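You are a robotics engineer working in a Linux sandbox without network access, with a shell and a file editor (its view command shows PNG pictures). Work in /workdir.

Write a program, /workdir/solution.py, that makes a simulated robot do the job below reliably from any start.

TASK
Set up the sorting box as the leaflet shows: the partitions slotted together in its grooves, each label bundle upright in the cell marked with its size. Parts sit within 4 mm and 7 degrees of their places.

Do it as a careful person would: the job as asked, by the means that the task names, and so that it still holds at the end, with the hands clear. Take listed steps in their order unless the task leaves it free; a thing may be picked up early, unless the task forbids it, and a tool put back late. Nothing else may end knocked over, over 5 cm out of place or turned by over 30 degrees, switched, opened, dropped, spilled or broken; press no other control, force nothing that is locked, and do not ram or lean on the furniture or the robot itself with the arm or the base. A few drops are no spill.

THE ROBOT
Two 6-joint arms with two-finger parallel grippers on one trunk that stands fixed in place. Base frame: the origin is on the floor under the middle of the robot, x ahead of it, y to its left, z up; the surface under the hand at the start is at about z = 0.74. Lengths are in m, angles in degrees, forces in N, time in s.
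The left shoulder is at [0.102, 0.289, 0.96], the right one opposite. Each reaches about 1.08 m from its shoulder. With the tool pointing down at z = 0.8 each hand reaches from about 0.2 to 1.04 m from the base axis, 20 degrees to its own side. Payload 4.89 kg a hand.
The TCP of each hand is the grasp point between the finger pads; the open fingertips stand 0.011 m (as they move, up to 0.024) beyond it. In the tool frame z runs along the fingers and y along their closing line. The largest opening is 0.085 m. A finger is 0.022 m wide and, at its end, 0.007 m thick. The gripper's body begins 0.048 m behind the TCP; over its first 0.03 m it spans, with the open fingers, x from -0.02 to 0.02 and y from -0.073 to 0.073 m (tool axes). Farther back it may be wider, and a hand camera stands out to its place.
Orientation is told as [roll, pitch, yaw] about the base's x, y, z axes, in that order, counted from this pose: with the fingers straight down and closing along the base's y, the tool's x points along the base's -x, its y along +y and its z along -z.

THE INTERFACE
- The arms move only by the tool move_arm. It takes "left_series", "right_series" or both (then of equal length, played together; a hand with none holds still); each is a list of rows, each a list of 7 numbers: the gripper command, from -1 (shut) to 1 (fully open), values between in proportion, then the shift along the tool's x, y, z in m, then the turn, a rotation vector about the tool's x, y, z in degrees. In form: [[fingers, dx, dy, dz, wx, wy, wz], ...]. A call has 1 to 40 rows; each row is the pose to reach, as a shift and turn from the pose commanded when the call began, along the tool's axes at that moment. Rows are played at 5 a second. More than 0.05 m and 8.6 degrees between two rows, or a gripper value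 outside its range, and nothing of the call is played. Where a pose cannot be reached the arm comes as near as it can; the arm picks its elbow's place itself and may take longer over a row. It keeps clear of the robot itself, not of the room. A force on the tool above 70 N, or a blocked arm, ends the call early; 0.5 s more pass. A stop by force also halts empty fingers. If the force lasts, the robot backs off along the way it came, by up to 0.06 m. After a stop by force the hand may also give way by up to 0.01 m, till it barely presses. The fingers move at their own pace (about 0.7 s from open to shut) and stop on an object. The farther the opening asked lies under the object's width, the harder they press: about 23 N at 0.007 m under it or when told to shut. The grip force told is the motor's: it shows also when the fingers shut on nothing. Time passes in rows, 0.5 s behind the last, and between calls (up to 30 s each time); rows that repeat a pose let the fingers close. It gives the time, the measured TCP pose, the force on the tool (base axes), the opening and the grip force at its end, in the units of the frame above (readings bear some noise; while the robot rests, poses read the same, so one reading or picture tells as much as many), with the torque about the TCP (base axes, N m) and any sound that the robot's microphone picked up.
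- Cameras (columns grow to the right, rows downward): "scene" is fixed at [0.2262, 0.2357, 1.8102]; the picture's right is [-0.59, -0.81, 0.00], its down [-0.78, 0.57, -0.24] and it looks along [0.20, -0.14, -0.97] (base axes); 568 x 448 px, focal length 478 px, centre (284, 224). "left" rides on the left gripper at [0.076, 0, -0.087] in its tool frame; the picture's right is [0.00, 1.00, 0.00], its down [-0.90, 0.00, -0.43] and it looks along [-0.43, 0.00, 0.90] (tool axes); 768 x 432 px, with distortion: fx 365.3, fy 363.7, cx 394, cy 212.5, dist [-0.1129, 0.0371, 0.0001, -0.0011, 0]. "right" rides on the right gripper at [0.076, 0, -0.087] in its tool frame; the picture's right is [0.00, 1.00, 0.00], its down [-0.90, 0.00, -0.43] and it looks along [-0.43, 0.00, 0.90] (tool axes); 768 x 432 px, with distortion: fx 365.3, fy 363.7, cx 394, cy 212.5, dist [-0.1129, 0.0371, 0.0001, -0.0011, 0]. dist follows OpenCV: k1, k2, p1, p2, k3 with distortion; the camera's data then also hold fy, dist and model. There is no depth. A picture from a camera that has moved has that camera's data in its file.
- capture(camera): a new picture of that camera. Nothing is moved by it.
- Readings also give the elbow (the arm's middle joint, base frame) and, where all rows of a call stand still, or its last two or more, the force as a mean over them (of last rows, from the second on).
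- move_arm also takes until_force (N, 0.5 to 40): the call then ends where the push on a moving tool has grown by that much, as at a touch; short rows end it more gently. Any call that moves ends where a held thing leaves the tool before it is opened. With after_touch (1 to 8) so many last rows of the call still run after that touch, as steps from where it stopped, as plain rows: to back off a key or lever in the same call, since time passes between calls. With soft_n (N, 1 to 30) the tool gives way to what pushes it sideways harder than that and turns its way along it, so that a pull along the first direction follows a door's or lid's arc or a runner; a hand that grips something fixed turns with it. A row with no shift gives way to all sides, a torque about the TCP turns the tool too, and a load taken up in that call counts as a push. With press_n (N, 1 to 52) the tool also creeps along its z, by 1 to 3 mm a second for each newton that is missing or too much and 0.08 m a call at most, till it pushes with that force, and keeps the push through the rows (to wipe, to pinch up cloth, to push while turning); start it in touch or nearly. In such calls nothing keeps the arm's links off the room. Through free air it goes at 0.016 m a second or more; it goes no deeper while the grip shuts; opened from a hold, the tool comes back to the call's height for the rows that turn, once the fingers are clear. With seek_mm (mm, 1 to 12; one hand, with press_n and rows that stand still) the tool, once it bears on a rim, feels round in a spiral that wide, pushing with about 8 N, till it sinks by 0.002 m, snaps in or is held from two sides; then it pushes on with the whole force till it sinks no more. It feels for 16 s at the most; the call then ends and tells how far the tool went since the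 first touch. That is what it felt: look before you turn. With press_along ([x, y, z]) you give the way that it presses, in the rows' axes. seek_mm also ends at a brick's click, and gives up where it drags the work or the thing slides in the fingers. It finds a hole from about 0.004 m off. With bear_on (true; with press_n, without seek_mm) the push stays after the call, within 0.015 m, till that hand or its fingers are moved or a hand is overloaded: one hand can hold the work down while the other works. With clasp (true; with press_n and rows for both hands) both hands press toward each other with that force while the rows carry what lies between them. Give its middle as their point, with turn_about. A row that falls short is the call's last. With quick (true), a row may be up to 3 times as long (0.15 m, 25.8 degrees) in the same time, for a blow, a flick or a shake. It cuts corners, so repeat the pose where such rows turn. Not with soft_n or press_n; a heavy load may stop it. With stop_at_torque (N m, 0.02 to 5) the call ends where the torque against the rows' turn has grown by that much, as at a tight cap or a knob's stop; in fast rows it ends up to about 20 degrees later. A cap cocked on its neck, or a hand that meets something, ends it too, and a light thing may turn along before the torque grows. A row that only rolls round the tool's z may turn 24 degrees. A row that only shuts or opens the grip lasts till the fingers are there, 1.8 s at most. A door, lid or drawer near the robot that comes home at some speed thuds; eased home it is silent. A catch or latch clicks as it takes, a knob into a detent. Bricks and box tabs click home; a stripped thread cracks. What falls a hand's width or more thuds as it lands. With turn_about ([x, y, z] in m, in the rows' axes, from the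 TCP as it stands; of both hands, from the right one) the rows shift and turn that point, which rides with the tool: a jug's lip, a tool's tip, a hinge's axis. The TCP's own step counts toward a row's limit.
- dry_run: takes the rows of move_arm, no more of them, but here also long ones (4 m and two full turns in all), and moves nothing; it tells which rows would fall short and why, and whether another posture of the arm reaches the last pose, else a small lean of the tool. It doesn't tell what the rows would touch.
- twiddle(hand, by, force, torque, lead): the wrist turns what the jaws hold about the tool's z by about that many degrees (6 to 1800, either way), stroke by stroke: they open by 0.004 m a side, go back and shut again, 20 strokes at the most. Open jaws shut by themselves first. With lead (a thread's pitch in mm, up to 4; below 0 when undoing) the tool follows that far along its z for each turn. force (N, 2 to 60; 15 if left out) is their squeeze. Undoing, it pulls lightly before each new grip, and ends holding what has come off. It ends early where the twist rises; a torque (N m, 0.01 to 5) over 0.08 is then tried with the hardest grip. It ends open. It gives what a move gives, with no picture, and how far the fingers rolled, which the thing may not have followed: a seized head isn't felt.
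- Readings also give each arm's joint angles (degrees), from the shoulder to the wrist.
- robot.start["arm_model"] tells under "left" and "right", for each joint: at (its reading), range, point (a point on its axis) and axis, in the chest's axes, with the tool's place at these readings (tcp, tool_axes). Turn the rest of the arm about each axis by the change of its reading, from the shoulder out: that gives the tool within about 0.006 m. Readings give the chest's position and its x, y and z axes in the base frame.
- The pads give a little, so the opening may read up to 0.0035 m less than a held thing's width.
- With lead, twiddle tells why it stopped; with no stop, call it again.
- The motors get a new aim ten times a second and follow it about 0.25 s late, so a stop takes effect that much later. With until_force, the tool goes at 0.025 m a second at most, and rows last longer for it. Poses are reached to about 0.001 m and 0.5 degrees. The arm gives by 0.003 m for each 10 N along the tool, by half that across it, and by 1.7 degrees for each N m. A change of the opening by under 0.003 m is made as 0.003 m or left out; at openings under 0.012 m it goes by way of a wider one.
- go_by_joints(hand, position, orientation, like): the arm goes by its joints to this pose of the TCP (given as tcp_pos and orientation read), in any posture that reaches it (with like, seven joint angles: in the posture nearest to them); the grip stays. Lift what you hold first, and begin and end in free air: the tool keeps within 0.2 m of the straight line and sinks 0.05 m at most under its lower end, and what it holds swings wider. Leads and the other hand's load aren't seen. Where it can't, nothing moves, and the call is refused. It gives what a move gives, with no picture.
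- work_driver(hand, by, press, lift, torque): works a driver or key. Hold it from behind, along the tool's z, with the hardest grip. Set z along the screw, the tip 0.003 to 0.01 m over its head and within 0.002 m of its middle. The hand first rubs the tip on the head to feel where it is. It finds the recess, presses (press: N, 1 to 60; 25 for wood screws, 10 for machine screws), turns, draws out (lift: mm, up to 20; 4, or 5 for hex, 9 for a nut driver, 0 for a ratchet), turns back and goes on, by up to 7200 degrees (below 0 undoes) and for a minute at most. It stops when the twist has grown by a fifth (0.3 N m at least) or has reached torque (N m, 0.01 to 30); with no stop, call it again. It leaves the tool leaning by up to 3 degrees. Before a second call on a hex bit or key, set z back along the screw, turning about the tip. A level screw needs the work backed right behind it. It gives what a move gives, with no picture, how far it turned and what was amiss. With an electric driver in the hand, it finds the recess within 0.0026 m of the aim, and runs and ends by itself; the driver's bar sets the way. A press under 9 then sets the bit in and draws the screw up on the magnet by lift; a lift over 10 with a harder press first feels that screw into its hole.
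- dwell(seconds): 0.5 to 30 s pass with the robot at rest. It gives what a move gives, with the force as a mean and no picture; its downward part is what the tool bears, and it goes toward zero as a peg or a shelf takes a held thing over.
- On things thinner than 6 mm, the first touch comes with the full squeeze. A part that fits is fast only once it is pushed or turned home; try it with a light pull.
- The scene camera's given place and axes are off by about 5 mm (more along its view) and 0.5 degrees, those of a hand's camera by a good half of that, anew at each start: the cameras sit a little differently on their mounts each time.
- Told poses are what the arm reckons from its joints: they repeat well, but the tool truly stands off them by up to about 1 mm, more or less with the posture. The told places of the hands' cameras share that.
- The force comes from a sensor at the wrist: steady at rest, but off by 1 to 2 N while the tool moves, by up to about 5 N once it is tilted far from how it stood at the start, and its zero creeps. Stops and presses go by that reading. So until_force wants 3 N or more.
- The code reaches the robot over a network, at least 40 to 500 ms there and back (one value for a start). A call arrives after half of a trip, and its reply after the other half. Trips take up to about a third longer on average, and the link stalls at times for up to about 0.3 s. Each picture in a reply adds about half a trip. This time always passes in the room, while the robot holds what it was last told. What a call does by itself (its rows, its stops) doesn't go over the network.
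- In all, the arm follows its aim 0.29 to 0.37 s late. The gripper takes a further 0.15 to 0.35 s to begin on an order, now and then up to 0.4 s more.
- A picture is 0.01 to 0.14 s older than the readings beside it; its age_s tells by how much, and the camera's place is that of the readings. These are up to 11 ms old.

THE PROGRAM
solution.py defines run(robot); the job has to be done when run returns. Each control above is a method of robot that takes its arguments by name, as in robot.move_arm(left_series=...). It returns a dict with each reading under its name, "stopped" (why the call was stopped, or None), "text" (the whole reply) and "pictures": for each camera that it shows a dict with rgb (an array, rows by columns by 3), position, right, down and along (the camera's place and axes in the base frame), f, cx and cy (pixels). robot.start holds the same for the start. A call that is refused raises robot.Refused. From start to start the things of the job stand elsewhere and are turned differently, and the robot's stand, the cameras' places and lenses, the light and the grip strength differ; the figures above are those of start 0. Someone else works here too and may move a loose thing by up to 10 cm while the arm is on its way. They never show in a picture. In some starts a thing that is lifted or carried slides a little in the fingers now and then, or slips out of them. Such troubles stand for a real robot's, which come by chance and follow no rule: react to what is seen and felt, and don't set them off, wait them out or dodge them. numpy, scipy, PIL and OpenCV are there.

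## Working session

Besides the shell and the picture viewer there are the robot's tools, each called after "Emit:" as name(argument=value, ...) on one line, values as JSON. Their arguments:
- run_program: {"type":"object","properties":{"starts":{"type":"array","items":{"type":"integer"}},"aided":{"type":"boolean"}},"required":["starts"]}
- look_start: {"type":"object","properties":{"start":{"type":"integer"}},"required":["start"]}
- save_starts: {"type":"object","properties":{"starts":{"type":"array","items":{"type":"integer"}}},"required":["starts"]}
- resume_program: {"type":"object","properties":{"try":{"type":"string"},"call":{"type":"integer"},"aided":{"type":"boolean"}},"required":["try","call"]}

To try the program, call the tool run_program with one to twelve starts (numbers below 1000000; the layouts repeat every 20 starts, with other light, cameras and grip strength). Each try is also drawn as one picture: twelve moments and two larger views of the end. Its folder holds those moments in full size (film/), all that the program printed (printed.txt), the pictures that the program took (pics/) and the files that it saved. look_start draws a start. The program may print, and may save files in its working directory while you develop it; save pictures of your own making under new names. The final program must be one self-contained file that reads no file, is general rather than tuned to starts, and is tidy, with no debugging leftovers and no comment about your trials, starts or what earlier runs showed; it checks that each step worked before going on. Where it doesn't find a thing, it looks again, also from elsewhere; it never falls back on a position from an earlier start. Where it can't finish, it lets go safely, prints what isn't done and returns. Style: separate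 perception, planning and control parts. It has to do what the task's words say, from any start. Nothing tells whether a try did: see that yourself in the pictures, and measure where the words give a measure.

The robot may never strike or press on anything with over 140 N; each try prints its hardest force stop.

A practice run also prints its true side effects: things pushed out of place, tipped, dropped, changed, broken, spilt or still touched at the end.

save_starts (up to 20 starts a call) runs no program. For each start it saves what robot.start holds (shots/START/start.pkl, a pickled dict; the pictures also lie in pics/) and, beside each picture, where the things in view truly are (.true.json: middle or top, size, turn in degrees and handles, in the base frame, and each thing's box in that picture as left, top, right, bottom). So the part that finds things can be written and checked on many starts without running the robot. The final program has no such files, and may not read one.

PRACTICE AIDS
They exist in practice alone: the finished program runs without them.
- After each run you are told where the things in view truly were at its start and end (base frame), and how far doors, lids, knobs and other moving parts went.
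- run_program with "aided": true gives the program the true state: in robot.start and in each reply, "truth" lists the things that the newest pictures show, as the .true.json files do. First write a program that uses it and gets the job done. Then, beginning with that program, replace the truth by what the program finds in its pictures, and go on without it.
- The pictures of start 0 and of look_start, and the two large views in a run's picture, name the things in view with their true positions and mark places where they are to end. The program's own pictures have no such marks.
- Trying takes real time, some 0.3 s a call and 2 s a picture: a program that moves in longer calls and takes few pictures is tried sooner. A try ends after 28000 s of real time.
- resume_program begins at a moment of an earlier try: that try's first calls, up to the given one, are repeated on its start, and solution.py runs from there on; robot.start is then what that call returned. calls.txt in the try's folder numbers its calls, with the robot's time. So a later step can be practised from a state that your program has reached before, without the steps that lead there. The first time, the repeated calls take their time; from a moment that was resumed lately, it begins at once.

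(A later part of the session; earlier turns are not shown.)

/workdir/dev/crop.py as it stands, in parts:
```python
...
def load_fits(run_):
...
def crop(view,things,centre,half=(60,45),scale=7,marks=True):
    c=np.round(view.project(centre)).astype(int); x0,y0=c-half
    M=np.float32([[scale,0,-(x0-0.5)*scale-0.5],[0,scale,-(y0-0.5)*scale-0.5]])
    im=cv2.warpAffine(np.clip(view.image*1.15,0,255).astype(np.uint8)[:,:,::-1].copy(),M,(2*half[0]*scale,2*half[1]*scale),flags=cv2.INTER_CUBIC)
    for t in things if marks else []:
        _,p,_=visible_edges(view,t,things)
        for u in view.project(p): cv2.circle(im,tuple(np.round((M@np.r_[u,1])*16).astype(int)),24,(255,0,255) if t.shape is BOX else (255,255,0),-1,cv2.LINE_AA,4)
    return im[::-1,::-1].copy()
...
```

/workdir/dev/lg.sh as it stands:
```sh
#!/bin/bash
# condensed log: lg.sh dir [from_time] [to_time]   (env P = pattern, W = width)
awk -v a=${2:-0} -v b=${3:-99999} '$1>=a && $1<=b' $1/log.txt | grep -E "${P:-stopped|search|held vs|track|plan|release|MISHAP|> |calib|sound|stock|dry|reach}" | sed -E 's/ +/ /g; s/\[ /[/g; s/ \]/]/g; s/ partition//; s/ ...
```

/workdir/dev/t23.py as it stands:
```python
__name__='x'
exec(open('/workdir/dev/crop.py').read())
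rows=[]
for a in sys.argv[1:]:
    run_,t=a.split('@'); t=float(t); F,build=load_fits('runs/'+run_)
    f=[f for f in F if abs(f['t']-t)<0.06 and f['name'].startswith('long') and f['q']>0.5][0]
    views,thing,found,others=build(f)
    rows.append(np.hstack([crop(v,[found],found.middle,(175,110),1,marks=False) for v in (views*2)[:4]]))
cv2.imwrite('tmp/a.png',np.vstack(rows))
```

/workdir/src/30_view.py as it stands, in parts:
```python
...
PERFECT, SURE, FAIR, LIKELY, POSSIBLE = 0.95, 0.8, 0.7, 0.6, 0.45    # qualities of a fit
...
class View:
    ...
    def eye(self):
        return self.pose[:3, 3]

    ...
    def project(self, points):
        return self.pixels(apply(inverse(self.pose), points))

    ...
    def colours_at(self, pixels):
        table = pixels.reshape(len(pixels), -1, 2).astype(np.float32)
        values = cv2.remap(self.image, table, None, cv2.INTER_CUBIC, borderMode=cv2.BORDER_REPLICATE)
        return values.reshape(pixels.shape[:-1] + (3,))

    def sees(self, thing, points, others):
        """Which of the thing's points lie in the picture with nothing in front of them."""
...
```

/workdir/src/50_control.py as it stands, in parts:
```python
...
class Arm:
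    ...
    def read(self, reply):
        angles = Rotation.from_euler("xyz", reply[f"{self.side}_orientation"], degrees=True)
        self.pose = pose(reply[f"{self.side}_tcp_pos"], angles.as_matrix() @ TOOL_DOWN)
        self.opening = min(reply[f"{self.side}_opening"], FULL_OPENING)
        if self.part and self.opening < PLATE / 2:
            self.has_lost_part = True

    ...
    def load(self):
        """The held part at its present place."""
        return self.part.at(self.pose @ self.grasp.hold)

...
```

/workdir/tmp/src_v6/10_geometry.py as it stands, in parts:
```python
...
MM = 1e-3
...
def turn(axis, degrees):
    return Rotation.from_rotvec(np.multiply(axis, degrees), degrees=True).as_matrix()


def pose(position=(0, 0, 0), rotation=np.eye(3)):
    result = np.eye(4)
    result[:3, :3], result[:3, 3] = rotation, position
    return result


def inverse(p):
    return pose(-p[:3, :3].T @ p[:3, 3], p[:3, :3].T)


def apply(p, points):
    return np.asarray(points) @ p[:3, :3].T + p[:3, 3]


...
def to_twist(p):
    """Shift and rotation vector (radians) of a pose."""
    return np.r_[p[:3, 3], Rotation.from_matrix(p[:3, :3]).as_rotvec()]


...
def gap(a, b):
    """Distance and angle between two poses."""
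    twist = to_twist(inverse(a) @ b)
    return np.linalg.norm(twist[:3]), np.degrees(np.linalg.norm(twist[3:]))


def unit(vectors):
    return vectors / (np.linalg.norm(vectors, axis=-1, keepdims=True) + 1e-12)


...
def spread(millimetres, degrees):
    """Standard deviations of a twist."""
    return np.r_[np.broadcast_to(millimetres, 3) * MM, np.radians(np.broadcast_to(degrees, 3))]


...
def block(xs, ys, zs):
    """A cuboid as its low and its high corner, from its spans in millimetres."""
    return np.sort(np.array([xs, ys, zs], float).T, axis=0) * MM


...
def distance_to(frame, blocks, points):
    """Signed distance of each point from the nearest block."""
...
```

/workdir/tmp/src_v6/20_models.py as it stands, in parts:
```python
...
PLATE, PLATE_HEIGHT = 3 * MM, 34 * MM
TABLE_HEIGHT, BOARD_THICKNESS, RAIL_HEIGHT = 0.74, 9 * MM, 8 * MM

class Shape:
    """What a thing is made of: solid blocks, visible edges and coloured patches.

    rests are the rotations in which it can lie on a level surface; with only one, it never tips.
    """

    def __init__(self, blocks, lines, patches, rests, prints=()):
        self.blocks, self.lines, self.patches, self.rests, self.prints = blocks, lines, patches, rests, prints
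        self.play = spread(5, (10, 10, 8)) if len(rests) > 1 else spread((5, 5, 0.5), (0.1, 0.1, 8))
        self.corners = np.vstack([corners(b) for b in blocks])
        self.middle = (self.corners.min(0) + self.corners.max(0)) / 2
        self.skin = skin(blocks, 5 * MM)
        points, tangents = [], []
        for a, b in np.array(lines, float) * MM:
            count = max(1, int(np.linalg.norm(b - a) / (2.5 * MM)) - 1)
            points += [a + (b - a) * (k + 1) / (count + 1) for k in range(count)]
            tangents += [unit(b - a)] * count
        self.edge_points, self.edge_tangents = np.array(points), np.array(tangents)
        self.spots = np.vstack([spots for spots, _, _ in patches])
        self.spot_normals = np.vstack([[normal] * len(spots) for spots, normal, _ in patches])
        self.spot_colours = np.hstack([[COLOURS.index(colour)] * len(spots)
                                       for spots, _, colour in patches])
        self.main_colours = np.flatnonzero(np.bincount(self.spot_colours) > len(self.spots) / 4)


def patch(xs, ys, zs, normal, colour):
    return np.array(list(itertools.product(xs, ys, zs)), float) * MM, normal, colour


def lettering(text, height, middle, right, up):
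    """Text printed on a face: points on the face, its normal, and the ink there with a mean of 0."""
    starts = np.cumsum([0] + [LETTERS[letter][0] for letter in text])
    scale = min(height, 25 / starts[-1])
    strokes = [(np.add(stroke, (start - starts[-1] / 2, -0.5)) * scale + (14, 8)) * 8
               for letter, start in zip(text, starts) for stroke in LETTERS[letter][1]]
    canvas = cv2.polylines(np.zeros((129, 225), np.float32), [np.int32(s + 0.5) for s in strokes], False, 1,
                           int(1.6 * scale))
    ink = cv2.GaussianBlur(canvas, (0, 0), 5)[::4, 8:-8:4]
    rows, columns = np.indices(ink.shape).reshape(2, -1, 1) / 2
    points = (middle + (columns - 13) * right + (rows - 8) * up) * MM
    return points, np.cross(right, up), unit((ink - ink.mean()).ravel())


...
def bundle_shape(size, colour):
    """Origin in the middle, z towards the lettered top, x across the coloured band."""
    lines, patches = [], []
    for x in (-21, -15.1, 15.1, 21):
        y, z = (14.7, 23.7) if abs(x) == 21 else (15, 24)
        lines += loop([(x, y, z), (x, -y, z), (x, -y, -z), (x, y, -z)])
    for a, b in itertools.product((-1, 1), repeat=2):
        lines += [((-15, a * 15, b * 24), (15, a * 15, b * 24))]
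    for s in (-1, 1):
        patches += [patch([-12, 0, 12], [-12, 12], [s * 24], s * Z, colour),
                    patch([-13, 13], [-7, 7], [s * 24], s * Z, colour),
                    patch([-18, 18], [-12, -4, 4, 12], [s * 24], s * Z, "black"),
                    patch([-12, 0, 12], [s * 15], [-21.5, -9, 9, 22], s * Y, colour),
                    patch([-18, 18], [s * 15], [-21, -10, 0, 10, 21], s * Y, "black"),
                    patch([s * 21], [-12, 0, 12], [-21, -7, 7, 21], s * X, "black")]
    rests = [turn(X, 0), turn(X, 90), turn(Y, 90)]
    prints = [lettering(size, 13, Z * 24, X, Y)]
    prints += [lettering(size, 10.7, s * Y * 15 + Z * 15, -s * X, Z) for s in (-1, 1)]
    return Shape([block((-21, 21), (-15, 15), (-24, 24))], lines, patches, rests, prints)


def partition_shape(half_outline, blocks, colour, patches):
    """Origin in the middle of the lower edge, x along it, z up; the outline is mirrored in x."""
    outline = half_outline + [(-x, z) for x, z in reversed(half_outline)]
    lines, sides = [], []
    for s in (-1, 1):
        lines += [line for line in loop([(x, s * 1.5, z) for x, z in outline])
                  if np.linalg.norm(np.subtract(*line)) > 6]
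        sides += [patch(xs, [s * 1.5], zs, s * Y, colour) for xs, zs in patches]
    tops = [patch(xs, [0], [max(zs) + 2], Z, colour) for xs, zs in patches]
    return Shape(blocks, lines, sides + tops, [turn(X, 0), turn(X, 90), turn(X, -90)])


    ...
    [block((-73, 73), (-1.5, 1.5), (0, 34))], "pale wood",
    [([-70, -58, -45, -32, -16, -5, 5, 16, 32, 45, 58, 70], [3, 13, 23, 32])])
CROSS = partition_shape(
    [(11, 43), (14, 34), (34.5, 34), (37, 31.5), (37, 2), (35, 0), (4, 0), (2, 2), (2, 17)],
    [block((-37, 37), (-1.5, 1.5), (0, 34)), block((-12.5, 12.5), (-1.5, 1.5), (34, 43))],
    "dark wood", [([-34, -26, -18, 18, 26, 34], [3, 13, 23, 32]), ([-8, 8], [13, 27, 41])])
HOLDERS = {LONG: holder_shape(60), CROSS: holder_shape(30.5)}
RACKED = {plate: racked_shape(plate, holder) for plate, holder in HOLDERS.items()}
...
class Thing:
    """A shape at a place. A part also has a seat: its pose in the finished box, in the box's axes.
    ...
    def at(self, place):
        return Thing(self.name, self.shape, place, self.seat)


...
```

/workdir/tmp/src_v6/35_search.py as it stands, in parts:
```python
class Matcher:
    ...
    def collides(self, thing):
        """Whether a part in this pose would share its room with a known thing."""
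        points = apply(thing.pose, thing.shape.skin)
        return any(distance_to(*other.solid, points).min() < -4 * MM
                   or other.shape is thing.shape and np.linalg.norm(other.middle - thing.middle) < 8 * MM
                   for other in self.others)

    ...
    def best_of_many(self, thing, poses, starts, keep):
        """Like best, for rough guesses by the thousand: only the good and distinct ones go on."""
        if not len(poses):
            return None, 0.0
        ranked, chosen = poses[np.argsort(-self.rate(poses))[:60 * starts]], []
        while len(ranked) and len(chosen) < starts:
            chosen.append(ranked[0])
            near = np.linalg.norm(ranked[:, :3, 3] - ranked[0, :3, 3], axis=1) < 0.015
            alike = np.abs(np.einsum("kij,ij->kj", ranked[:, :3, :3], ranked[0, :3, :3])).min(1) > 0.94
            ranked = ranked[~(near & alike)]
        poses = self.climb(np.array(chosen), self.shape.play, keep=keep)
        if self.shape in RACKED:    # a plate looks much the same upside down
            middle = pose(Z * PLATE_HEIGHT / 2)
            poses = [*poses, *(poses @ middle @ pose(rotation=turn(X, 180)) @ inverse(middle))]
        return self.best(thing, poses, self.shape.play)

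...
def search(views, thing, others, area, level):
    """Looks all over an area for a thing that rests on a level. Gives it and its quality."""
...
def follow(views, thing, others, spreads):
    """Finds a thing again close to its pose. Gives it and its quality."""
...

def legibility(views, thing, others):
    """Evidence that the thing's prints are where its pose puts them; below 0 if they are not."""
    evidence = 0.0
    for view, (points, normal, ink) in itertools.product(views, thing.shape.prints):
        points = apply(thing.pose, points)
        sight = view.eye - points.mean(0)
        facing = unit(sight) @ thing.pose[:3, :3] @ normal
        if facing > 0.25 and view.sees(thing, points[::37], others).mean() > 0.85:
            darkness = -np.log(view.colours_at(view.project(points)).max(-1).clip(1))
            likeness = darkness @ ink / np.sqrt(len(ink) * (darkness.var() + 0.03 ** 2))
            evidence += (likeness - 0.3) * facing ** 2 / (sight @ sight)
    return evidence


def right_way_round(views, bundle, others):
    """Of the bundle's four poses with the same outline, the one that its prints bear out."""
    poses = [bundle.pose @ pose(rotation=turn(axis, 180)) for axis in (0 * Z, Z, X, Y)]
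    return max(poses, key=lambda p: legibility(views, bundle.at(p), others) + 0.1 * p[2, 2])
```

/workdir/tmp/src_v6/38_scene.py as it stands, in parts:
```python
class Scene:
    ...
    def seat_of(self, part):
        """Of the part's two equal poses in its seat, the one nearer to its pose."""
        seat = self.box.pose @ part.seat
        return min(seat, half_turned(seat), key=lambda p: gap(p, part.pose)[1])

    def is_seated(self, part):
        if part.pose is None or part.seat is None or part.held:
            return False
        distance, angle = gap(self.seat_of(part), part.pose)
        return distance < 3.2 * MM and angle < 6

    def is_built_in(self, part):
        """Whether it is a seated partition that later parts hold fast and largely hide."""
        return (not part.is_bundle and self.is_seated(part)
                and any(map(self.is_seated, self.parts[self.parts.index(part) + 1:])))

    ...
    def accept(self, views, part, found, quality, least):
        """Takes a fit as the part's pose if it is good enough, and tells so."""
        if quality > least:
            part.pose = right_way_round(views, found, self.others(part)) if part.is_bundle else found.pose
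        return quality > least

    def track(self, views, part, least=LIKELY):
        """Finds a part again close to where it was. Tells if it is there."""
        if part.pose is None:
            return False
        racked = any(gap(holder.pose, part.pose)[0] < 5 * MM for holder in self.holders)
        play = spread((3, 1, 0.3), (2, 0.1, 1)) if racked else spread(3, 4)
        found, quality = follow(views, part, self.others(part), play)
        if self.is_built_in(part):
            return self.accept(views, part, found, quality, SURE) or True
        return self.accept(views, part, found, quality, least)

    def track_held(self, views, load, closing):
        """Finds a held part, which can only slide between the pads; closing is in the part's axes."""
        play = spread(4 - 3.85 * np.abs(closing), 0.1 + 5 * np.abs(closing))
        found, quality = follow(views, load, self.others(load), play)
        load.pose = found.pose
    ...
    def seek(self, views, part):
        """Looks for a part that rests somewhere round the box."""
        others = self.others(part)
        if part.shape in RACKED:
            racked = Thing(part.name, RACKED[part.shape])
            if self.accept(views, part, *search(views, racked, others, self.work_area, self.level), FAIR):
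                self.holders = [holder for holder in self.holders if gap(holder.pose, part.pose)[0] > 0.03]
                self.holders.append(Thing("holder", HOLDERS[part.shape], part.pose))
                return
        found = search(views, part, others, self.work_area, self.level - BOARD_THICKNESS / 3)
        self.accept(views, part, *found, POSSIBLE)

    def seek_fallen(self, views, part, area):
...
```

```bash
cd /workdir && cp -r src tmp/src_v6b && python - <<'EOF'
def sub(path, old, new, count=1):
    s=open(path).read()
    assert s.count(old)>=1, (path, old)
    assert count!=1 or s.count(old)==1, (path, old, s.count(old))
    open(path,'w').write(s.replace(old,new))

# ---- models: slots as marks, twins
M='src/20_models.py'
sub(M,'''    rests are the rotations in which it can lie on a level surface; with only one, it never tips.
    """

    def __init__(self, blocks, lines, patches, rests, prints=()):
        self.blocks, self.lines, self.patches, self.rests, self.prints = blocks, lines, patches, rests, prints
''','''    rests are the rotations in which it can lie on a level surface; with only one, it never tips.
    flips are half turns after which its outline is much the same; its marks tell them apart.
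    """

    def __init__(self, blocks, lines, patches, rests, flips=(), marks=()):
        self.blocks, self.lines, self.patches, self.rests, self.marks = blocks, lines, patches, rests, marks
        self.flips = [np.eye(4), *flips]
''')
sub(M,'''    """Text printed on a face: points on the face, its normal, and the ink there with a mean of 0."""
''','''    """Text printed on a face, as a mark."""
''')
sub(M,'''def lettering(text''','''def mark(points, normal, ink):
    """Points on a face, its normal, and how far each point stands out from the rest."""
    return points, normal, unit((ink - ink.mean()).ravel())


def lettering(text''')
sub(M,'''    points = (middle + (columns - 13) * right + (rows - 8) * up) * MM
    return points, np.cross(right, up), unit((ink - ink.mean()).ravel())
''','''    return mark((middle + (columns - 13) * right + (rows - 8) * up) * MM, np.cross(right, up), ink)


def slot_marks():
    """The slots of the long partition, as they show on its top and on its faces."""
    sides = [([0], [34], Z), ([1.5], [28, 30, 32], Y), ([-1.5], [28, 30, 32], -Y)]
    bands = [(x, *patch(x / MM + np.arange(-9, 9.1, 0.5), *side, None)[:2])
             for x in CROSS_GROOVES for side in sides]
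    return [mark(points, normal, np.clip(3 - np.abs(points[:, 0] - x) / MM, 0, 1))
            for x, points, normal in bands]
''')
sub(M,'''    rests = [turn(X, 0), turn(X, 90), turn(Y, 90)]
    prints = [lettering(size, 13, Z * 24, X, Y)]
    prints += [lettering(size, 10.7, s * Y * 15 + Z * 15, -s * X, Z) for s in (-1, 1)]
    return Shape([block((-21, 21), (-15, 15), (-24, 24))], lines, patches, rests, prints)
''','''    rests = [turn(X, 0), turn(X, 90), turn(Y, 90)]
    flips = [pose(rotation=turn(axis, 180)) for axis in (Z, X, Y)]
    marks = [lettering(size, 13, Z * 24, X, Y)]
    marks += [lettering(size, 10.7, s * Y * 15 + Z * 15, -s * X, Z) for s in (-1, 1)]
    return Shape([block((-21, 21), (-15, 15), (-24, 24))], lines, patches, rests, flips, marks)
''')
sub(M,'def partition_shape(half_outline, blocks, colour, patches):','def partition_shape(half_outline, blocks, colour, patches, marks=()):')
sub(M,'''    return Shape(blocks, lines, sides + tops, [turn(X, 0), turn(X, 90), turn(X, -90)])
''','''    rests = [turn(X, 0), turn(X, 90), turn(X, -90)]
    return Shape(blocks, lines, sides + tops, rests, [pose(Z * PLATE_HEIGHT, turn(X, 180))], marks)
''')
sub(M,'''[3, 13, 23, 32])])
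CROSS''','''[3, 13, 23, 32])], slot_marks())
CROSS''')

S='src/35_search.py'
sub(S,'''        if self.shape in RACKED:    # a plate looks much the same upside down
            middle = pose(Z * PLATE_HEIGHT / 2)
            poses = [*poses, *(poses @ middle @ pose(rotation=turn(X, 180)) @ inverse(middle))]
''','''        if self.shape is CROSS:    # only the edges of its tab tell which way up it is
            poses = [place @ flip for place in poses for flip in self.shape.flips]
''')
s=open(S).read(); i=s.index('def legibility')
s=s[:i]+'''def legibility(views, thing, others):
    """Evidence that the thing's marks are where its pose puts them; below 0 if they are not."""
    evidence = 0.0
    for view, (points, normal, ink) in itertools.product(views, thing.shape.marks):
        points = apply(thing.pose, points)
        sight = view.eye - points.mean(0)
        facing = unit(sight) @ thing.pose[:3, :3] @ normal
        if facing > 0.25 and view.sees(thing, points[::len(points) // 12], others).mean() > 0.85:
            colours = np.log(view.colours_at(view.project(points)).clip(1) + 20)
            contrast = np.abs(colours - np.median(colours, axis=0)).max(-1)
            likeness = contrast @ ink / np.sqrt(len(ink) * (contrast.var() + 0.03 ** 2))
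            evidence += (likeness - 0.3) * facing ** 2 / (sight @ sight)
    return evidence


def right_way_round(views, part, others):
    """Of the part's poses with the same outline, the one that its marks bear out."""
    poses = [part.pose @ flip for flip in part.shape.flips] if part.shape.marks else [part.pose]
    return max(poses, key=lambda p: legibility(views, part.at(p), others) + 0.1 * p[2, 2])


'''
open(S,'w').write(s)
sub('src/38_scene.py','right_way_round(views, found, self.others(part)) if part.is_bundle else found.pose','right_way_round(views, found, self.others(part))')
EOF
cat > dev/t24.py <<'EOF'
# margins of the flip test on stored fits: t24.py filter runs...
__name__='x'
exec(open('/workdir/dev/crop.py').read())
def legibility_old(views, thing, others):
    evidence = 0.0
    for view, (points, normal, ink) in itertools.product(views, thing.shape.marks):
        points = apply(thing.pose, points)
        sight = view.eye - points.mean(0)
        facing = unit(sight) @ thing.pose[:3, :3] @ normal
        if facing > 0.25 and view.sees(thing, points[::37], others).mean() > 0.85:
            darkness = -np.log(view.colours_at(view.project(points)).max(-1).clip(1))
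            likeness = darkness @ ink / np.sqrt(len(ink) * (darkness.var() + 0.03 ** 2))
            evidence += (likeness - 0.3) * facing ** 2 / (sight @ sight)
    return evidence
flt=sys.argv[1]
for run_ in sys.argv[2:]:
    F,build=load_fits(run_); out=[]; n=0; mo=[];mn=[]
    for f in F:
        if flt not in f['name'] or f['q']<0.6 or f['racked']: continue
        views,thing,found,others=build(f)
        if f['kind']=='follow' and np.min(f['rest'][0])<2e-4*1.01 and np.min(f['rest'][0][:3])<2e-4: continue  # held
        L=np.array([legibility(views,found.at(found.pose@p),others) for p in found.shape.flips])
        if flt=='long':
            out.append('%d%s:%+.0f:%d/%d'%(f['t'],f['kind'][:2],found.pose[2,2],L[0],L[1]))
        else:
            O=np.array([legibility_old(views,found.at(found.pose@p),others) for p in found.shape.flips]); n+=1
            up=lambda A:max(A[:2])-max(A[2:])
            mo.append(abs(up(O))); mn.append(up(L)*np.sign(up(O)))
            if L.argmax()!=O.argmax(): out.append('%d %s %s old %s new %s'%(f['t'],f['name'][7:],f['kind'],O.round(),L.round()))
    print(run_[5:],*( [n,np.percentile(mo,[0,10,50]).round(),np.percentile(mn,[0,10,50]).round()] if n else []),*out,flush=True)
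EOF
export OMP_NUM_THREADS=1; (python dev/t24.py long runs/020_start{80,82,83,85,87,88} runs/016_* > tmp/o0.txt 2>&1 &  python dev/t24.py long runs/020_start{89,91,93,95,96,97} runs/017_* runs/018_* > tmp/o1.txt 2>&1; wait; cat tmp/o0.txt tmp/o1.txt | cut -c1-700)
```

```text
020_start80 84fo:+1:49/0 130fo:+1:26/-1 284fo:+1:20/0 393fo:+1:19/0 484fo:+1:21/0 520fo:+1:19/0 962fo:+1:0/0
020_start82 79fo:+1:45/0 138fa:+1:98/-2 138fo:+1:98/-2 445fo:+1:0/0 879fo:+1:0/0 905fo:+1:0/0
020_start83 80fo:+1:47/0 125fo:+1:25/-1 269fo:+1:17/0 427fo:+1:0/-1 483fo:+1:0/-2 502fo:+1:46/-3 597fo:+1:12/-7 655fo:+1:-1/-4 675fo:+1:46/-3 769fo:+1:37/-7 827fo:+1:0/-2
020_start85 79fo:+1:39/0 139fa:+1:86/-2 139fo:+1:87/-2 392fo:+1:0/0
020_start87 86fo:+1:44/0 132fa:+1:-136/-4 155fo:+1:-70/-1 269fo:+1:25/-1 363fo:+1:41/0 1239fo:+1:0/0
020_start88 78fo:+1:47/0 122fa:+1:101/-2 122fo:+1:101/-2 339fo:+1:0/0 1152fa:-1:0/-36
016_start44 85fo:+1:42/0 137fa:+1:70/-3 152fo:+1:22/-2 198fo:+1:17/-1 290fo:+1:36/0 387fo:+1:36/-1 652fo:+1:19/0 756fo:+1:19/0 821fo:+1:19/0 941fo:+1:18/0
016_start48 86fo:+1:48/0 176se:+1:-13/0 219fa:+1:62/-4 234fo:+1:2/-2 281fo:+1:28/-1 1094fo:+1:0/0 1168fo:+1:0/0 1280fo:+1:0/0 1350fo:+1:0/0 1461fo:+1:0/0 2035fo:+1:0/0 2212fo:+1:0/0
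016_start54 83fo:+1:49/0 130fa:+1:-3/0 164se:+1:11/0 186fo:+1:27/0 194fo:+1:29/0 239fo:+1:29/-1 866fo:+1:0/0
016_start61 83fo:+1:46/0 130fo:+1:23/-1
020_start89 91fo:+1:46/0 158fa:+1:99/-2 158fo:+1:99/-2
020_start91 78fo:+1:46/0 121fa:-0:32/-21 142fo:-0:44/-38 186fo:+1:32/-1 240fo:+1:31/-1 620fo:+1:21/0
020_start93 84fo:+1:46/0 125fa:-1:0/16 147fo:-1:0/22 195fo:-0:-41/0 314fo:-1:0/42 357fo:-0:-42/0 462fo:-1:-1/-40 540fa:+1:-6/-3 563fo:+1:-35/-3 612fo:+1:-17/0 628fo:+1:-40/0 678fo:+1:-16/0 696fo:+1:-39/-2 1063fo:-1:0/-2 1125fo:-1:0/-3 1184fo:-1:0/-3 1242fo:-1:0/-3 1294fo:-1:0/-2 1347fo:-1:0/-2 1517se:-1:0/-3
020_start95 32se:+1:-19/0 83fo:+1:-26/0 101fa:-1:-1/94 101fo:+1:-19/-1 156fo:-0:-32/0
020_start96 82fo:+1:44/0 142fa:+1:64/-3 142fo:+1:-32/-5 164fo:+1:26/-1 207fo:+1:23/-1 658fo:+1:0/0
020_start97 79fo:+1:46/0 129fo:+1:27/-1
017_start21 81fo:+1:45/0 123fa:+0:71/-57 145fo:+0:37/-29 205fo:+0:38/-26 260fo:-0:37/-29 295fo:+0:35/-24 310fo:+0:38/-29 369fa:-0:89/-53 395fo:+0:41/-40 433fo:+1:38/0 499fo:+1:28/-1 669fo:+1:37/-1 721fo:+1:38/0 775fo:+1:37/0 827fo:+1:39/0 880fo:+1:38/0 930fo:+1:40/-1 982fo:+1:39/0 1034fo:+1:38/0 1084fo:+1:39/0 1136fo:+1:37/-1 1187fo:+1:39/0 1241fo:+1:37/-1
017_start26 79fo:+1:42/0 122fa:-0:76/-68 145fo:-0:35/-21 216fo:-0:36/-19 292fo:-0:35/-20 355fo:-0:38/-21 370fo:-0:36/-23 414fo:+1:18/-1 472fo:+1:24/-1
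017_start30 80fo:+1:52/0 122fa:-0:81/-52 145fo:-0:41/-29 204fo:+0:38/-22 223fo:+0:41/-27 288fo:+0:37/-23 302fo:+0:39/-25 367fo:+0:37/-22 382fo:+0:39/-22 417fo:+0:37/-22 433fo:+0:39/-24 469fo:+0:37/-24 484fo:-0:38/-24 519fo:+0:37/-23 535fo:+0:39/-24 599fo:-0:39/-23 614fo:+0:41/-21 650fo:-0:39/-23 665fo:+0:42/-21 729fo:+0:28/-21 745fo:+0:26/-19 803fo:+0:24/-20 839fo:+0:28/-22 853fo:-0:23/-18 921fo:+0:28/-23 934fo:+0:25/-21 970fo:+0:28/-23 983fo:+0:24/-20
017_start33 88fo:+1:47/0 128fa:+1:95/0 128fo:+1:95/0 148fo:+1:47/0 187fa:+1:97/0 187fo:+1:97/0 205fo:+1:48/0 251fa:-0:39/-21 273fo:+0:43/-40 315fo:+1:27/-1 370fo:+1:34/-1 620fo:+1:21/0 829fo:+1:13/0
018_start21 78fo:+1:45/0 121fa:+1:88/-3 121fo:+1:101/-3 142fo:+1:38/-1 185fo:+1:27/-1
018_start30 78fo:+1:49/0 120fa:+1:58/-2 120fo:+1:-32/-3 140fo:+1:41/-2 172fa:+1:89/-3 172fo:+1:89/-3 191fo:+1:30/-2 235fo:+1:26/-1
018_start32 86fo:+1:43/0 134fa:+1:79/-3 156fo:+1:36/-1 204fo:+1:25/-1
018_start38 77fo:+1:43/0 119fa:+1:73/-3 140fo:+1:35/-1 182fo:+1:22/-1 416fo:+1:20/0
```

```bash
cd /workdir && W=170 P="long|MISHAP|> " dev/lg.sh runs/020_start87 100 275 | head -30; sed -i 's/(175,110),1,marks=False/(175,110),1,marks=bool(os.environ.get("MK"))/' dev/t23.py; MK=1 python dev/t23.py 020_start87@132.3 020_start87@155.2 2>&1 | tail -1
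```

```text
 102.4 > insert
 107.1 MISHAP the long has slipped out of the fingers
 107.1 > recover
 113.2 > look_round long
 132.5 search_fallen long q0.88 [491.8 35.5 780.9] [-11.9 -12. -91.5] dbg3
 132.5 follow long q0.58 [-4.5 2. 9.] [-1. 2.1 -2.3]
 132.5 > look_at long
 155.0 follow long q0.93 [-0.1 0.1 -0.2] [-0. -0.2 -0.]
 155.0 track long True seated False [-0.2 -1.9 19.7] [-0. -15.5 -2.1] dbg4
 155.0 plan left long ('grasp', '[0. 0. 44.4] [0. 180. 0.]', 3, 23, 'cost 0.1', False)
 155.0 > pick left long
 167.7 > insert
 180.0 MISHAP the box is not where it was
 180.0 > recover
 187.5 > survey
 221.8 > insert
 245.6 follow long q0.88 [-3.7 -0.2 0.] [0.1 0.5 -0.]
 248.5 follow long q0.93 [-1.6 0.1 -0.2] [0. -0.1 0.]
 253.0 follow long q0.88 [-0.3 -0.3 0.1] [0. -0.2 0.]
 256.5 follow long q0.88 [-0.1 0.1 -0.] [0. 0.3 -0.1]
 269.2 follow long q0.88 [-0.3 -0. 0.2] [-0.6 0. 0.1]
 269.2 track long True seated True [0.2 -0. 0.2] [-0.6 0. 0.1] dbg10
 269.2 > install left cross
 269.2 > look_at left cross
IndexError: list index out of range
```

```bash
cd /workdir && cat > dev/t23.py <<'EOF'
__name__='x'
exec(open('/workdir/dev/crop.py').read())
rows=[]
for a in sys.argv[1:]:
    run_,t=a.split('@'); t=float(t); F,build=load_fits('runs/'+run_)
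    f=[f for f in F if abs(f['t']-t)<0.6 and f['name'].startswith(os.environ.get('NAME','long')) and f['q']>0.5][0]
    views,thing,found,others=build(f)
    rows.append(np.hstack([crop(v,[found],found.middle,(175,110),2,marks=True) for v in (views*2)[:2]]))
cv2.imwrite('tmp/a.png',np.vstack(rows))
EOF
python dev/t23.py 020_start87@132.5 020_start87@155
```

```text
(no output)
```

View /workdir/tmp/a.png

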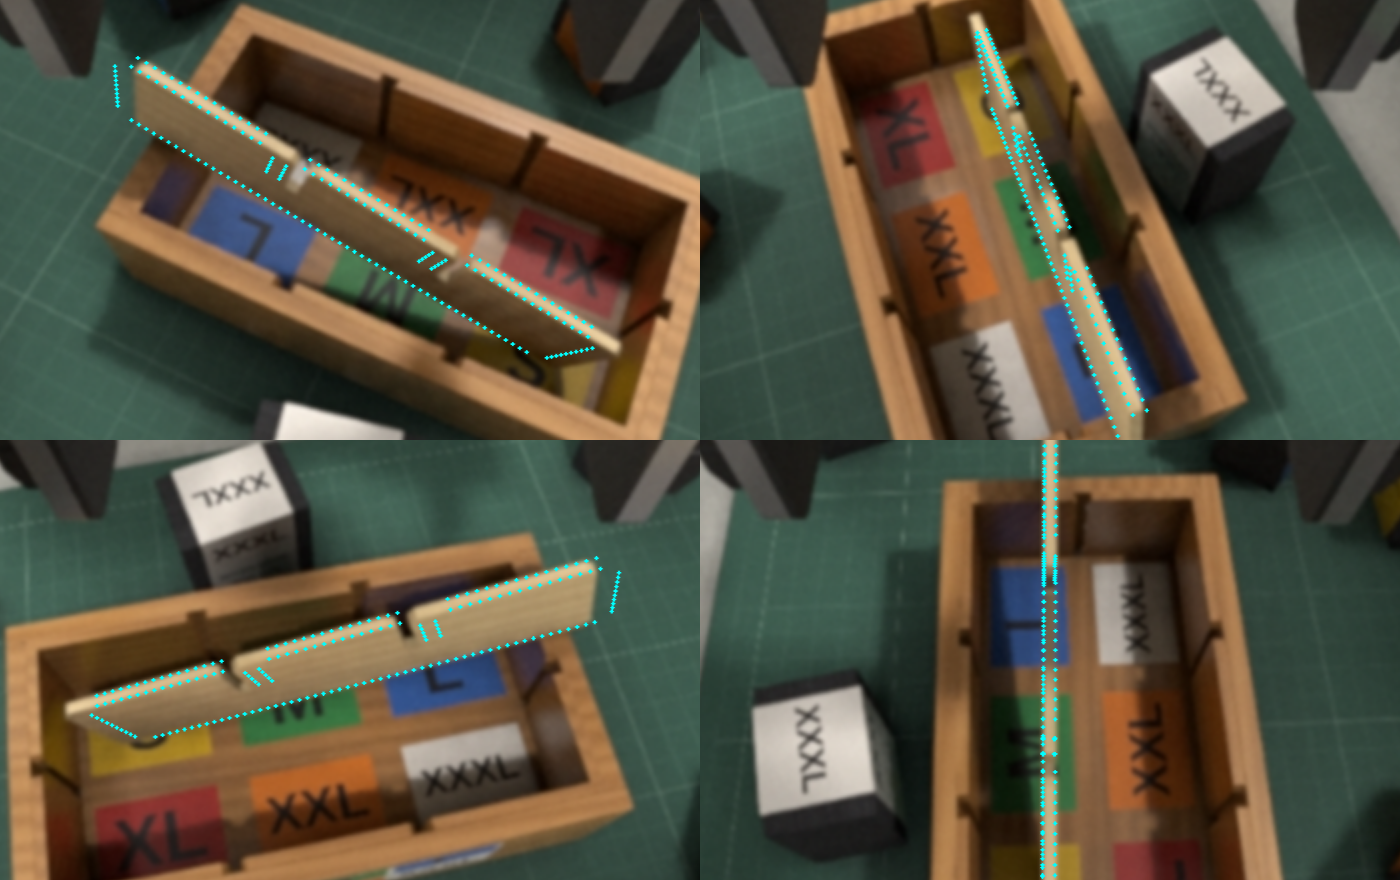

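```bash
cd /workdir && export OMP_NUM_THREADS=1; (python dev/t24.py bundle runs/020_start{80,82,83,85,87,88}  > tmp/o0.txt 2>&1 &  python dev/t24.py bundle runs/020_start{89,91,95,96,97} runs/018_* > tmp/o1.txt 2>&1; wait; cat tmp/o0.txt tmp/o1.txt | cut -c1-500)
```

```text
020_start80 58 [ 3.  9. 18.] [-13.   5.  16.] 1027 XL follow old [ 3. -8.  0.  0.] new [-13. -13.   0.   0.]
020_start82 56 [ 3. 11. 26.] [-13.   7.  24.] 32 S search old [ 6.  6. -9. -8.] new [  5.   5. -11. -11.] 919 S follow old [12. 12. -9. -9.] new [ 12.  12. -14. -14.] 1132 S follow old [12. 11.  0.  0.] new [-13. -13.   0.   0.]
020_start83 44 [11. 15. 27.] [ 9. 12. 20.] 32 M search old [-12. -12.   8.   8.] new [-11. -11.   7.   7.]
020_start85 35 [ 3. 13. 28.] [ 3.  9. 26.]
020_start87 48 [ 0.  8. 20.] [-7.  1. 16.] 840 M follow old [-1. -1.  0.  0.] new [-1. -1. -1. -1.] 987 M follow old [10.  4.  0.  0.] new [-7. -9.  0.  0.] 1380 XXL follow old [12.  1.  0.  0.] new [ -3. -10.   0.   0.]
020_start88 41 [10. 15. 24.] [ 6. 11. 20.] 339 XXXL search old [ 6.  8. -2. -2.] new [ 6.  5. -2. -2.]
020_start89 31 [ 4. 12. 26.] [-3.  3. 22.] 1024 XL follow old [13. -5.  0.  0.] new [-3. -9.  0.  0.] 1096 XXL follow old [15.  5.  0.  0.] new [-1. -4.  0.  0.]
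020_start91 40 [ 6.  8. 21.] [-7.  5. 16.] 871 S follow old [14. 13.  0.  0.] new [-7. -7.  0.  0.] 1175 XL follow old [12. -7.  0.  0.] new [ -6. -16.   0.   0.]
020_start95 84 [12. 13. 17.] [11. 12. 16.]
020_start96 35 [11. 13. 27.] [ 8. 11. 25.]
020_start97 30 [10. 14. 29.] [-5. 12. 26.] 546 XL follow old [11. -5.  0.  0.] new [ -5. -11.   0.   0.] 619 XXL follow old [ 25.  25. -15. -15.] new [ 24.  24. -18. -18.]
018_start21 24 [ 4. 15. 23.] [-9. 11. 20.] 650 XL follow old [ 4. -7.  0.  0.] new [ -9. -11.   0.   0.]
018_start30 24 [14. 15. 26.] [ 6. 12. 23.]
018_start32 25 [11. 13. 27.] [-1.  6. 25.] 834 XL follow old [12. -6.  0.  0.] new [ -1. -11.   0.   0.]
018_start38 42 [ 1. 11. 23.] [-2.  8. 23.] 31 S search old [ 9.  8. -1. -1.] new [ 6.  7. -1. -1.] 841 S follow old [12. 11.  0.  0.] new [-2. -2.  0.  0.] 1178 XXL follow old [ 1.  1. -1. -1.] new [-0. -0. -1. -1.]
```

```bash
cd /workdir && cat > dev/ed.py <<'EOF'
def sub(path, old, new):
    path='/workdir/src/'+[f for f in __import__('os').listdir('/workdir/src') if f.startswith(str(path))][0]
    s=open(path).read()
    assert s.count(old)==1, (path, old, s.count(old))
    open(path,'w').write(s.replace(old,new))
EOF
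python - <<'EOF'
exec(open('/workdir/dev/ed.py').read())
sub(20,'''    flips are half turns after which its outline is much the same; its marks tell them apart.
''','''    aliases are poses, in its own axes, with much the same outline; its marks tell them apart.
''')
sub(20,'''rests, flips=(), marks=()):
        self.blocks, self.lines, self.patches, self.rests, self.marks = blocks, lines, patches, rests, marks
        self.flips = [np.eye(4), *flips]
''','''rests, aliases=(), marks=()):
        self.blocks, self.lines, self.patches, self.rests = blocks, lines, patches, rests
        self.aliases, self.marks = aliases, marks
''')
sub(20,'''    flips = [pose(rotation=turn(axis, 180)) for axis in (Z, X, Y)]
''','''    aliases = [pose(rotation=turn(axis, 180)) for axis in (Z, X, Y)]
''')
sub(20,"patches, rests, flips, marks)","patches, rests, aliases, marks)")
sub(20,"def partition_shape(half_outline, blocks, colour, patches, marks=()):","def partition_shape(half_outline, blocks, colour, patches, *details):")
sub(20,'''    rests = [turn(X, 0), turn(X, 90), turn(X, -90)]
    return Shape(blocks, lines, sides + tops, rests, [pose(Z * PLATE_HEIGHT, turn(X, 180))], marks)
''','''    return Shape(blocks, lines, sides + tops, [turn(X, 0), turn(X, 90), turn(X, -90)], *details)
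''')
sub(20,'''[3, 13, 23, 32])], slot_marks())
''','''[3, 13, 23, 32])],
    [pose(X * x * MM) @ flip for x in range(-8, 9, 2) for flip in (np.eye(4), UPSIDE_DOWN)], slot_marks())
''')
sub(20,'''TABLE_HEIGHT, BOARD''','''UPSIDE_DOWN = pose(Z * PLATE_HEIGHT, turn(X, 180))    # a partition, within the same outline
TABLE_HEIGHT, BOARD''')
sub(35,'''            poses = [place @ flip for place in poses for flip in self.shape.flips]
''','''            poses = [*poses, *(poses @ UPSIDE_DOWN)]
''')
sub(35,'''            colours = np.log(view.colours_at(view.project(points)).clip(1) + 20)
            contrast = np.abs(colours - np.median(colours, axis=0)).max(-1)
''','''            colours = np.log(view.colours_at(view.project(points)).clip(1))
            if thing.is_bundle:    # print is dark
                contrast = -colours.max(-1)
            else:    # a slot shows whatever is behind it
                contrast = np.abs(colours - np.median(colours, axis=0)).max(-1)
''')
sub(35,'''    """Of the part's poses with the same outline, the one that its marks bear out."""
    poses = [part.pose @ flip for flip in part.shape.flips] if part.shape.marks else [part.pose]
    return max(poses, key=lambda p: legibility(views, part.at(p), others) + 0.1 * p[2, 2])
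''','''    """The part's pose, or one with much the same outline that its marks bear out clearly better."""
    poses = [part.pose, *(part.pose @ alias for alias in part.shape.aliases)]
    return max(poses, key=lambda p: legibility(views, part.at(p), others) + 3 * (p is part.pose))
''')
sub(35,'''        points = apply(thing.pose, thing.shape.skin)
        return any(''','''        points = apply(thing.pose, thing.shape.skin)
        return points[:, 2].min() < TABLE_HEIGHT - 5 * MM or any(''')
EOF
grep -n "def collides" -A8 src/35_search.py
cat > dev/t24.py <<'EOF'
# what right_way_round does on stored fits: t24.py filter runs...
__name__='x'
exec(open('/workdir/dev/crop.py').read())
flt=sys.argv[1]
for run_ in sys.argv[2:]:
    F,build=load_fits(run_); out=[]; n=0; T=0
    for f in F:
        if flt not in f['name'] or f['q']<0.6 or f['racked']: continue
        views,thing,found,others=build(f)
        if f['kind']=='follow' and np.min(f['rest'][0][:3])<2e-4: continue  # held
        t0=time.time(); p=right_way_round(views,found,others); T+=time.time()-t0; n+=1
        if p is not found.pose:
            d=inverse(found.pose)@p
            out.append('%d%s q%.2f:%+.0f>%s%+.0f(%d>%d)'%(f['t'],f['kind'][:2],f['q'],found.pose[2,2],'F'*bool(d[2,2]<0),d[0,3]*1e3,legibility(views,found,others),legibility(views,found.at(p),others)))
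    print(run_[5:],n,'%.1fs'%(T/max(n,1)),*out,flush=True)
EOF
export OMP_NUM_THREADS=1; (python dev/t24.py long runs/020_start{80,82,83,85,87,88} runs/016_* > tmp/o0.txt 2>&1 &  python dev/t24.py long runs/020_start{89,91,93,95,96,97} runs/017_* runs/018_* > tmp/o1.txt 2>&1; wait; cat tmp/o0.txt tmp/o1.txt | cut -c1-700)
```

```text
82:    def collides(self, thing):
83-        """Whether a part in this pose would share its room with a known thing."""
84-        points = apply(thing.pose, thing.shape.skin)
85-        return points[:, 2].min() < TABLE_HEIGHT - 5 * MM or any(distance_to(*other.solid, points).min() < -4 * MM
86-                   or other.shape is thing.shape and np.linalg.norm(other.middle - thing.middle) < 8 * MM
87-                   for other in self.others)
88-
89-    def quality(self, thing):
90-        """Joins the match of colours and the support of edges; about 1 for a right pose."""
020_start80 7 0.2s
020_start82 6 0.2s
020_start83 11 0.4s
020_start85 4 0.2s
020_start87 6 0.2s 132fa q0.88:+1>-6(-135>86) 155fo q0.93:+1>-6(-69>29)
020_start88 5 0.2s
016_start44 10 0.2s
016_start48 12 0.2s 176se q0.62:+1>F-2(-14>0) 219fa q1.06:+1>+2(61>68) 234fo q1.09:+1>+2(1>22)
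016_start54 7 0.2s
016_start61 2 0.1s
020_start89 3 0.2s
020_start91 6 0.2s
020_start93 20 0.1s 125fa q0.88:-1>F+0(0>17) 147fo q1.00:-1>F+0(0>24) 195fo q1.06:-0>F+0(-43>0) 314fo q0.98:-1>F+0(0>42) 357fo q1.04:-0>F-0(-44>0) 462fo q0.86:-1>F+4(-1>13) 540fa q0.96:+1>F-4(-6>1) 563fo q0.96:+1>F-4(-36>2) 612fo q0.89:+1>F-4(-18>0) 628fo q0.90:+1>F-8(-41>0) 678fo q0.90:+1>F-2(-16>0) 696fo q0.99:+1>F-4(-40>1)
020_start95 5 0.2s 32se q0.89:+1>F-6(-20>0) 83fo q0.72:+1>F-8(-25>0) 101fa q0.87:-1>F+0(0>93) 101fo q0.80:+1>-2(-19>19) 156fo q1.04:-0>F+0(-33>0)
020_start96 6 0.2s 142fo q0.68:+1>F+2(-32>-4) 164fo q1.08:+1>-2(25>34)
020_start97 2 0.1s
017_start21 23 0.2s
017_start26 9 0.2s
017_start30 28 0.3s
017_start33 13 0.2s
018_start21 5 0.2s
018_start30 8 0.2s 120fo q0.64:+1>F+8(-32>0) 191fo q1.07:+1>+2(29>33)
018_start32 4 0.1s
018_start38 5 0.2s
```

```bash
cd /workdir && python - <<'EOF'
exec(open('/workdir/dev/ed.py').read())
sub(35,'''        """Whether a part in this pose would share its room with a known thing."""
        points = apply(thing.pose, thing.shape.skin)
        return points[:, 2].min() < TABLE_HEIGHT - 5 * MM or any(distance_to(*other.solid, points).min() < -4 * MM
                   or other.shape is thing.shape and np.linalg.norm(other.middle - thing.middle) < 8 * MM
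                   for other in self.others)
''','''        """Whether a part in this pose would share its room with the table or a known thing."""
        points = apply(thing.pose, thing.shape.skin)
        return points[:, 2].min() < TABLE_HEIGHT - 5 * MM or any(
            distance_to(*other.solid, points).min() < -4 * MM
            or other.shape is thing.shape and np.linalg.norm(other.middle - thing.middle) < 8 * MM
            for other in self.others)
''')
sub(35,'''    poses = [part.pose, *(part.pose @ alias for alias in part.shape.aliases)]
    return max(poses, key=lambda p: legibility(views, part.at(p), others) + 3 * (p is part.pose))
''','''    def merit(trial):
        shift = np.linalg.norm(trial.middle - part.middle)
        return legibility(views, trial, others) + 3 * (trial is part) - shift / (2 * MM)

    return max([part, *(part.at(part.pose @ alias) for alias in part.shape.aliases)], key=merit).pose
''')
# ---- scene
sub(38,'''        distance, angle = gap(self.seat_of(part), part.pose)
        return distance < 3.2 * MM and angle < 6
''','''        error = to_twist(inverse(self.seat_of(part)) @ part.pose)
        error[0] *= part.is_bundle or 0.3    # the grooves hold a partition truer than it can be seen
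        return np.linalg.norm(error[:3]) < 3.2 * MM and np.degrees(np.linalg.norm(error[3:])) < 6
''')
sub(38,'''        racked = any(gap(holder.pose, part.pose)[0] < 5 * MM for holder in self.holders)
        play = spread((3, 1, 0.3), (2, 0.1, 1)) if racked else spread(3, 4)
        found, quality = follow(views, part, self.others(part), play)
        if self.is_built_in(part):
            return self.accept(views, part, found, quality, SURE) or True
        return self.accept(views, part, found, quality, least)
''','''        if self.is_built_in(part):
            found, quality = follow(views, part, self.others(part), spread((0.2, 1, 3), 3))
            part.pose = found.pose if quality > SURE else part.pose
            return True
        racked = any(gap(holder.pose, part.pose)[0] < 5 * MM for holder in self.holders)
        play = spread((3, 1, 0.3), (2, 0.1, 1)) if racked else spread(3, 4)
        return self.accept(views, part, *follow(views, part, self.others(part), play), least)
''')
sub(38,'''        """Looks for a part that rests somewhere round the box."""
        others = self.others(part)
        if part.shape in RACKED:
            racked = Thing(part.name, RACKED[part.shape])
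            if self.accept(views, part, *search(views, racked, others, self.work_area, self.level), FAIR):
                self.holders = [holder for holder in self.holders if gap(holder.pose, part.pose)[0] > 0.03]
                self.holders.append(Thing("holder", HOLDERS[part.shape], part.pose))
                return
        found = search(views, part, others, self.work_area, self.level - BOARD_THICKNESS / 3)
        self.accept(views, part, *found, POSSIBLE)
''','''        """Looks for a part that rests somewhere round the box; a partition may stand in a holder."""
        others, area = self.others(part), self.work_area
        racked = loose = (None, 0.0)
        if part.shape in RACKED:
            racked = search(views, Thing(part.name, RACKED[part.shape]), others, area, self.level)
        if racked[1] < SURE:
            loose = search(views, part, others, area, self.level - BOARD_THICKNESS / 3)
        if self.accept(views, part, *racked, max(LIKELY, loose[1] - 0.2)):
            self.holders = [holder for holder in self.holders if gap(holder.pose, part.pose)[0] > 0.03]
            self.holders.append(Thing("holder", HOLDERS[part.shape], part.pose))
        else:
            self.accept(views, part, *loose, POSSIBLE)
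''')
EOF
grep -n "SHOULDERS\|wrist_angle" src/*.py; sed -n 1,12p dev/kin.py >/dev/null; python - <<'EOF'
import pickle
AM=pickle.load(open('/workdir/shots/3/start.pkl','rb'))['arm_model']
for s in ('left','right'): print(s,AM[s]['range'])
EOF
```

```text
src/40_plan.py:5:SHOULDERS = {"left": np.array([0.102, 0.289, 0.96]), "right": np.array([0.102, -0.289, 0.96])}
src/40_plan.py:23:def wrist_angle(tool, side="left"):
src/40_plan.py:25:    return wrapped(lean_and_yaw(tool)[1] - heading(tool[:3, 3] - SHOULDERS[side]))
src/40_plan.py:30:    lean, wrist = angle_between(tool[:3, 2], -Z), abs(wrist_angle(tool, side))
src/40_plan.py:167:        cost = grasp.cost + 30 * overhang + (wrist_angle(tool, self.side) / 110) ** 4
src/40_plan.py:197:        remoteness = np.linalg.norm(poses[:, :2, 3] - SHOULDERS["left"][:2] - X[:2] * 0.35, axis=1)
src/40_plan.py:283:        if room > 3 * MM and max(abs(wrist_angle(left)), abs(wrist_angle(right, "right"))) < 155:
src/40_plan.py:284:            cost = taking.cost + max(0, 14 - room / MM) + abs(wrist_angle(left)) / 150
src/40_plan.py:292:        return abs(wrist_angle(scene.box.pose @ seat @ inverse(hold)))
src/50_control.py:52:            yaw = heading(tool[:3, 3] - SHOULDERS[self.side]) + wrist_angle(tool, self.side)
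src/55_lookout.py:42:        rolls = np.copysign(1, wrist_angle(tool)) * np.array([0, 80, 160, -65])
src/55_lookout.py:51:            tool = min(tools, key=lambda t: abs(wrist_angle(t)))
left [[-170.0, 170.0], [-95.0, 112.0], [0.0, 0.0], [2.0, 164.0], [-66.0, 273.0], [-170.0, 170.0], [-175.0, 175.0]]
right [[-170.0, 170.0], [-95.0, 112.0], [0.0, 0.0], [2.0, 164.0], [-66.0, 273.0], [-170.0, 170.0], [-175.0, 175.0]]
```

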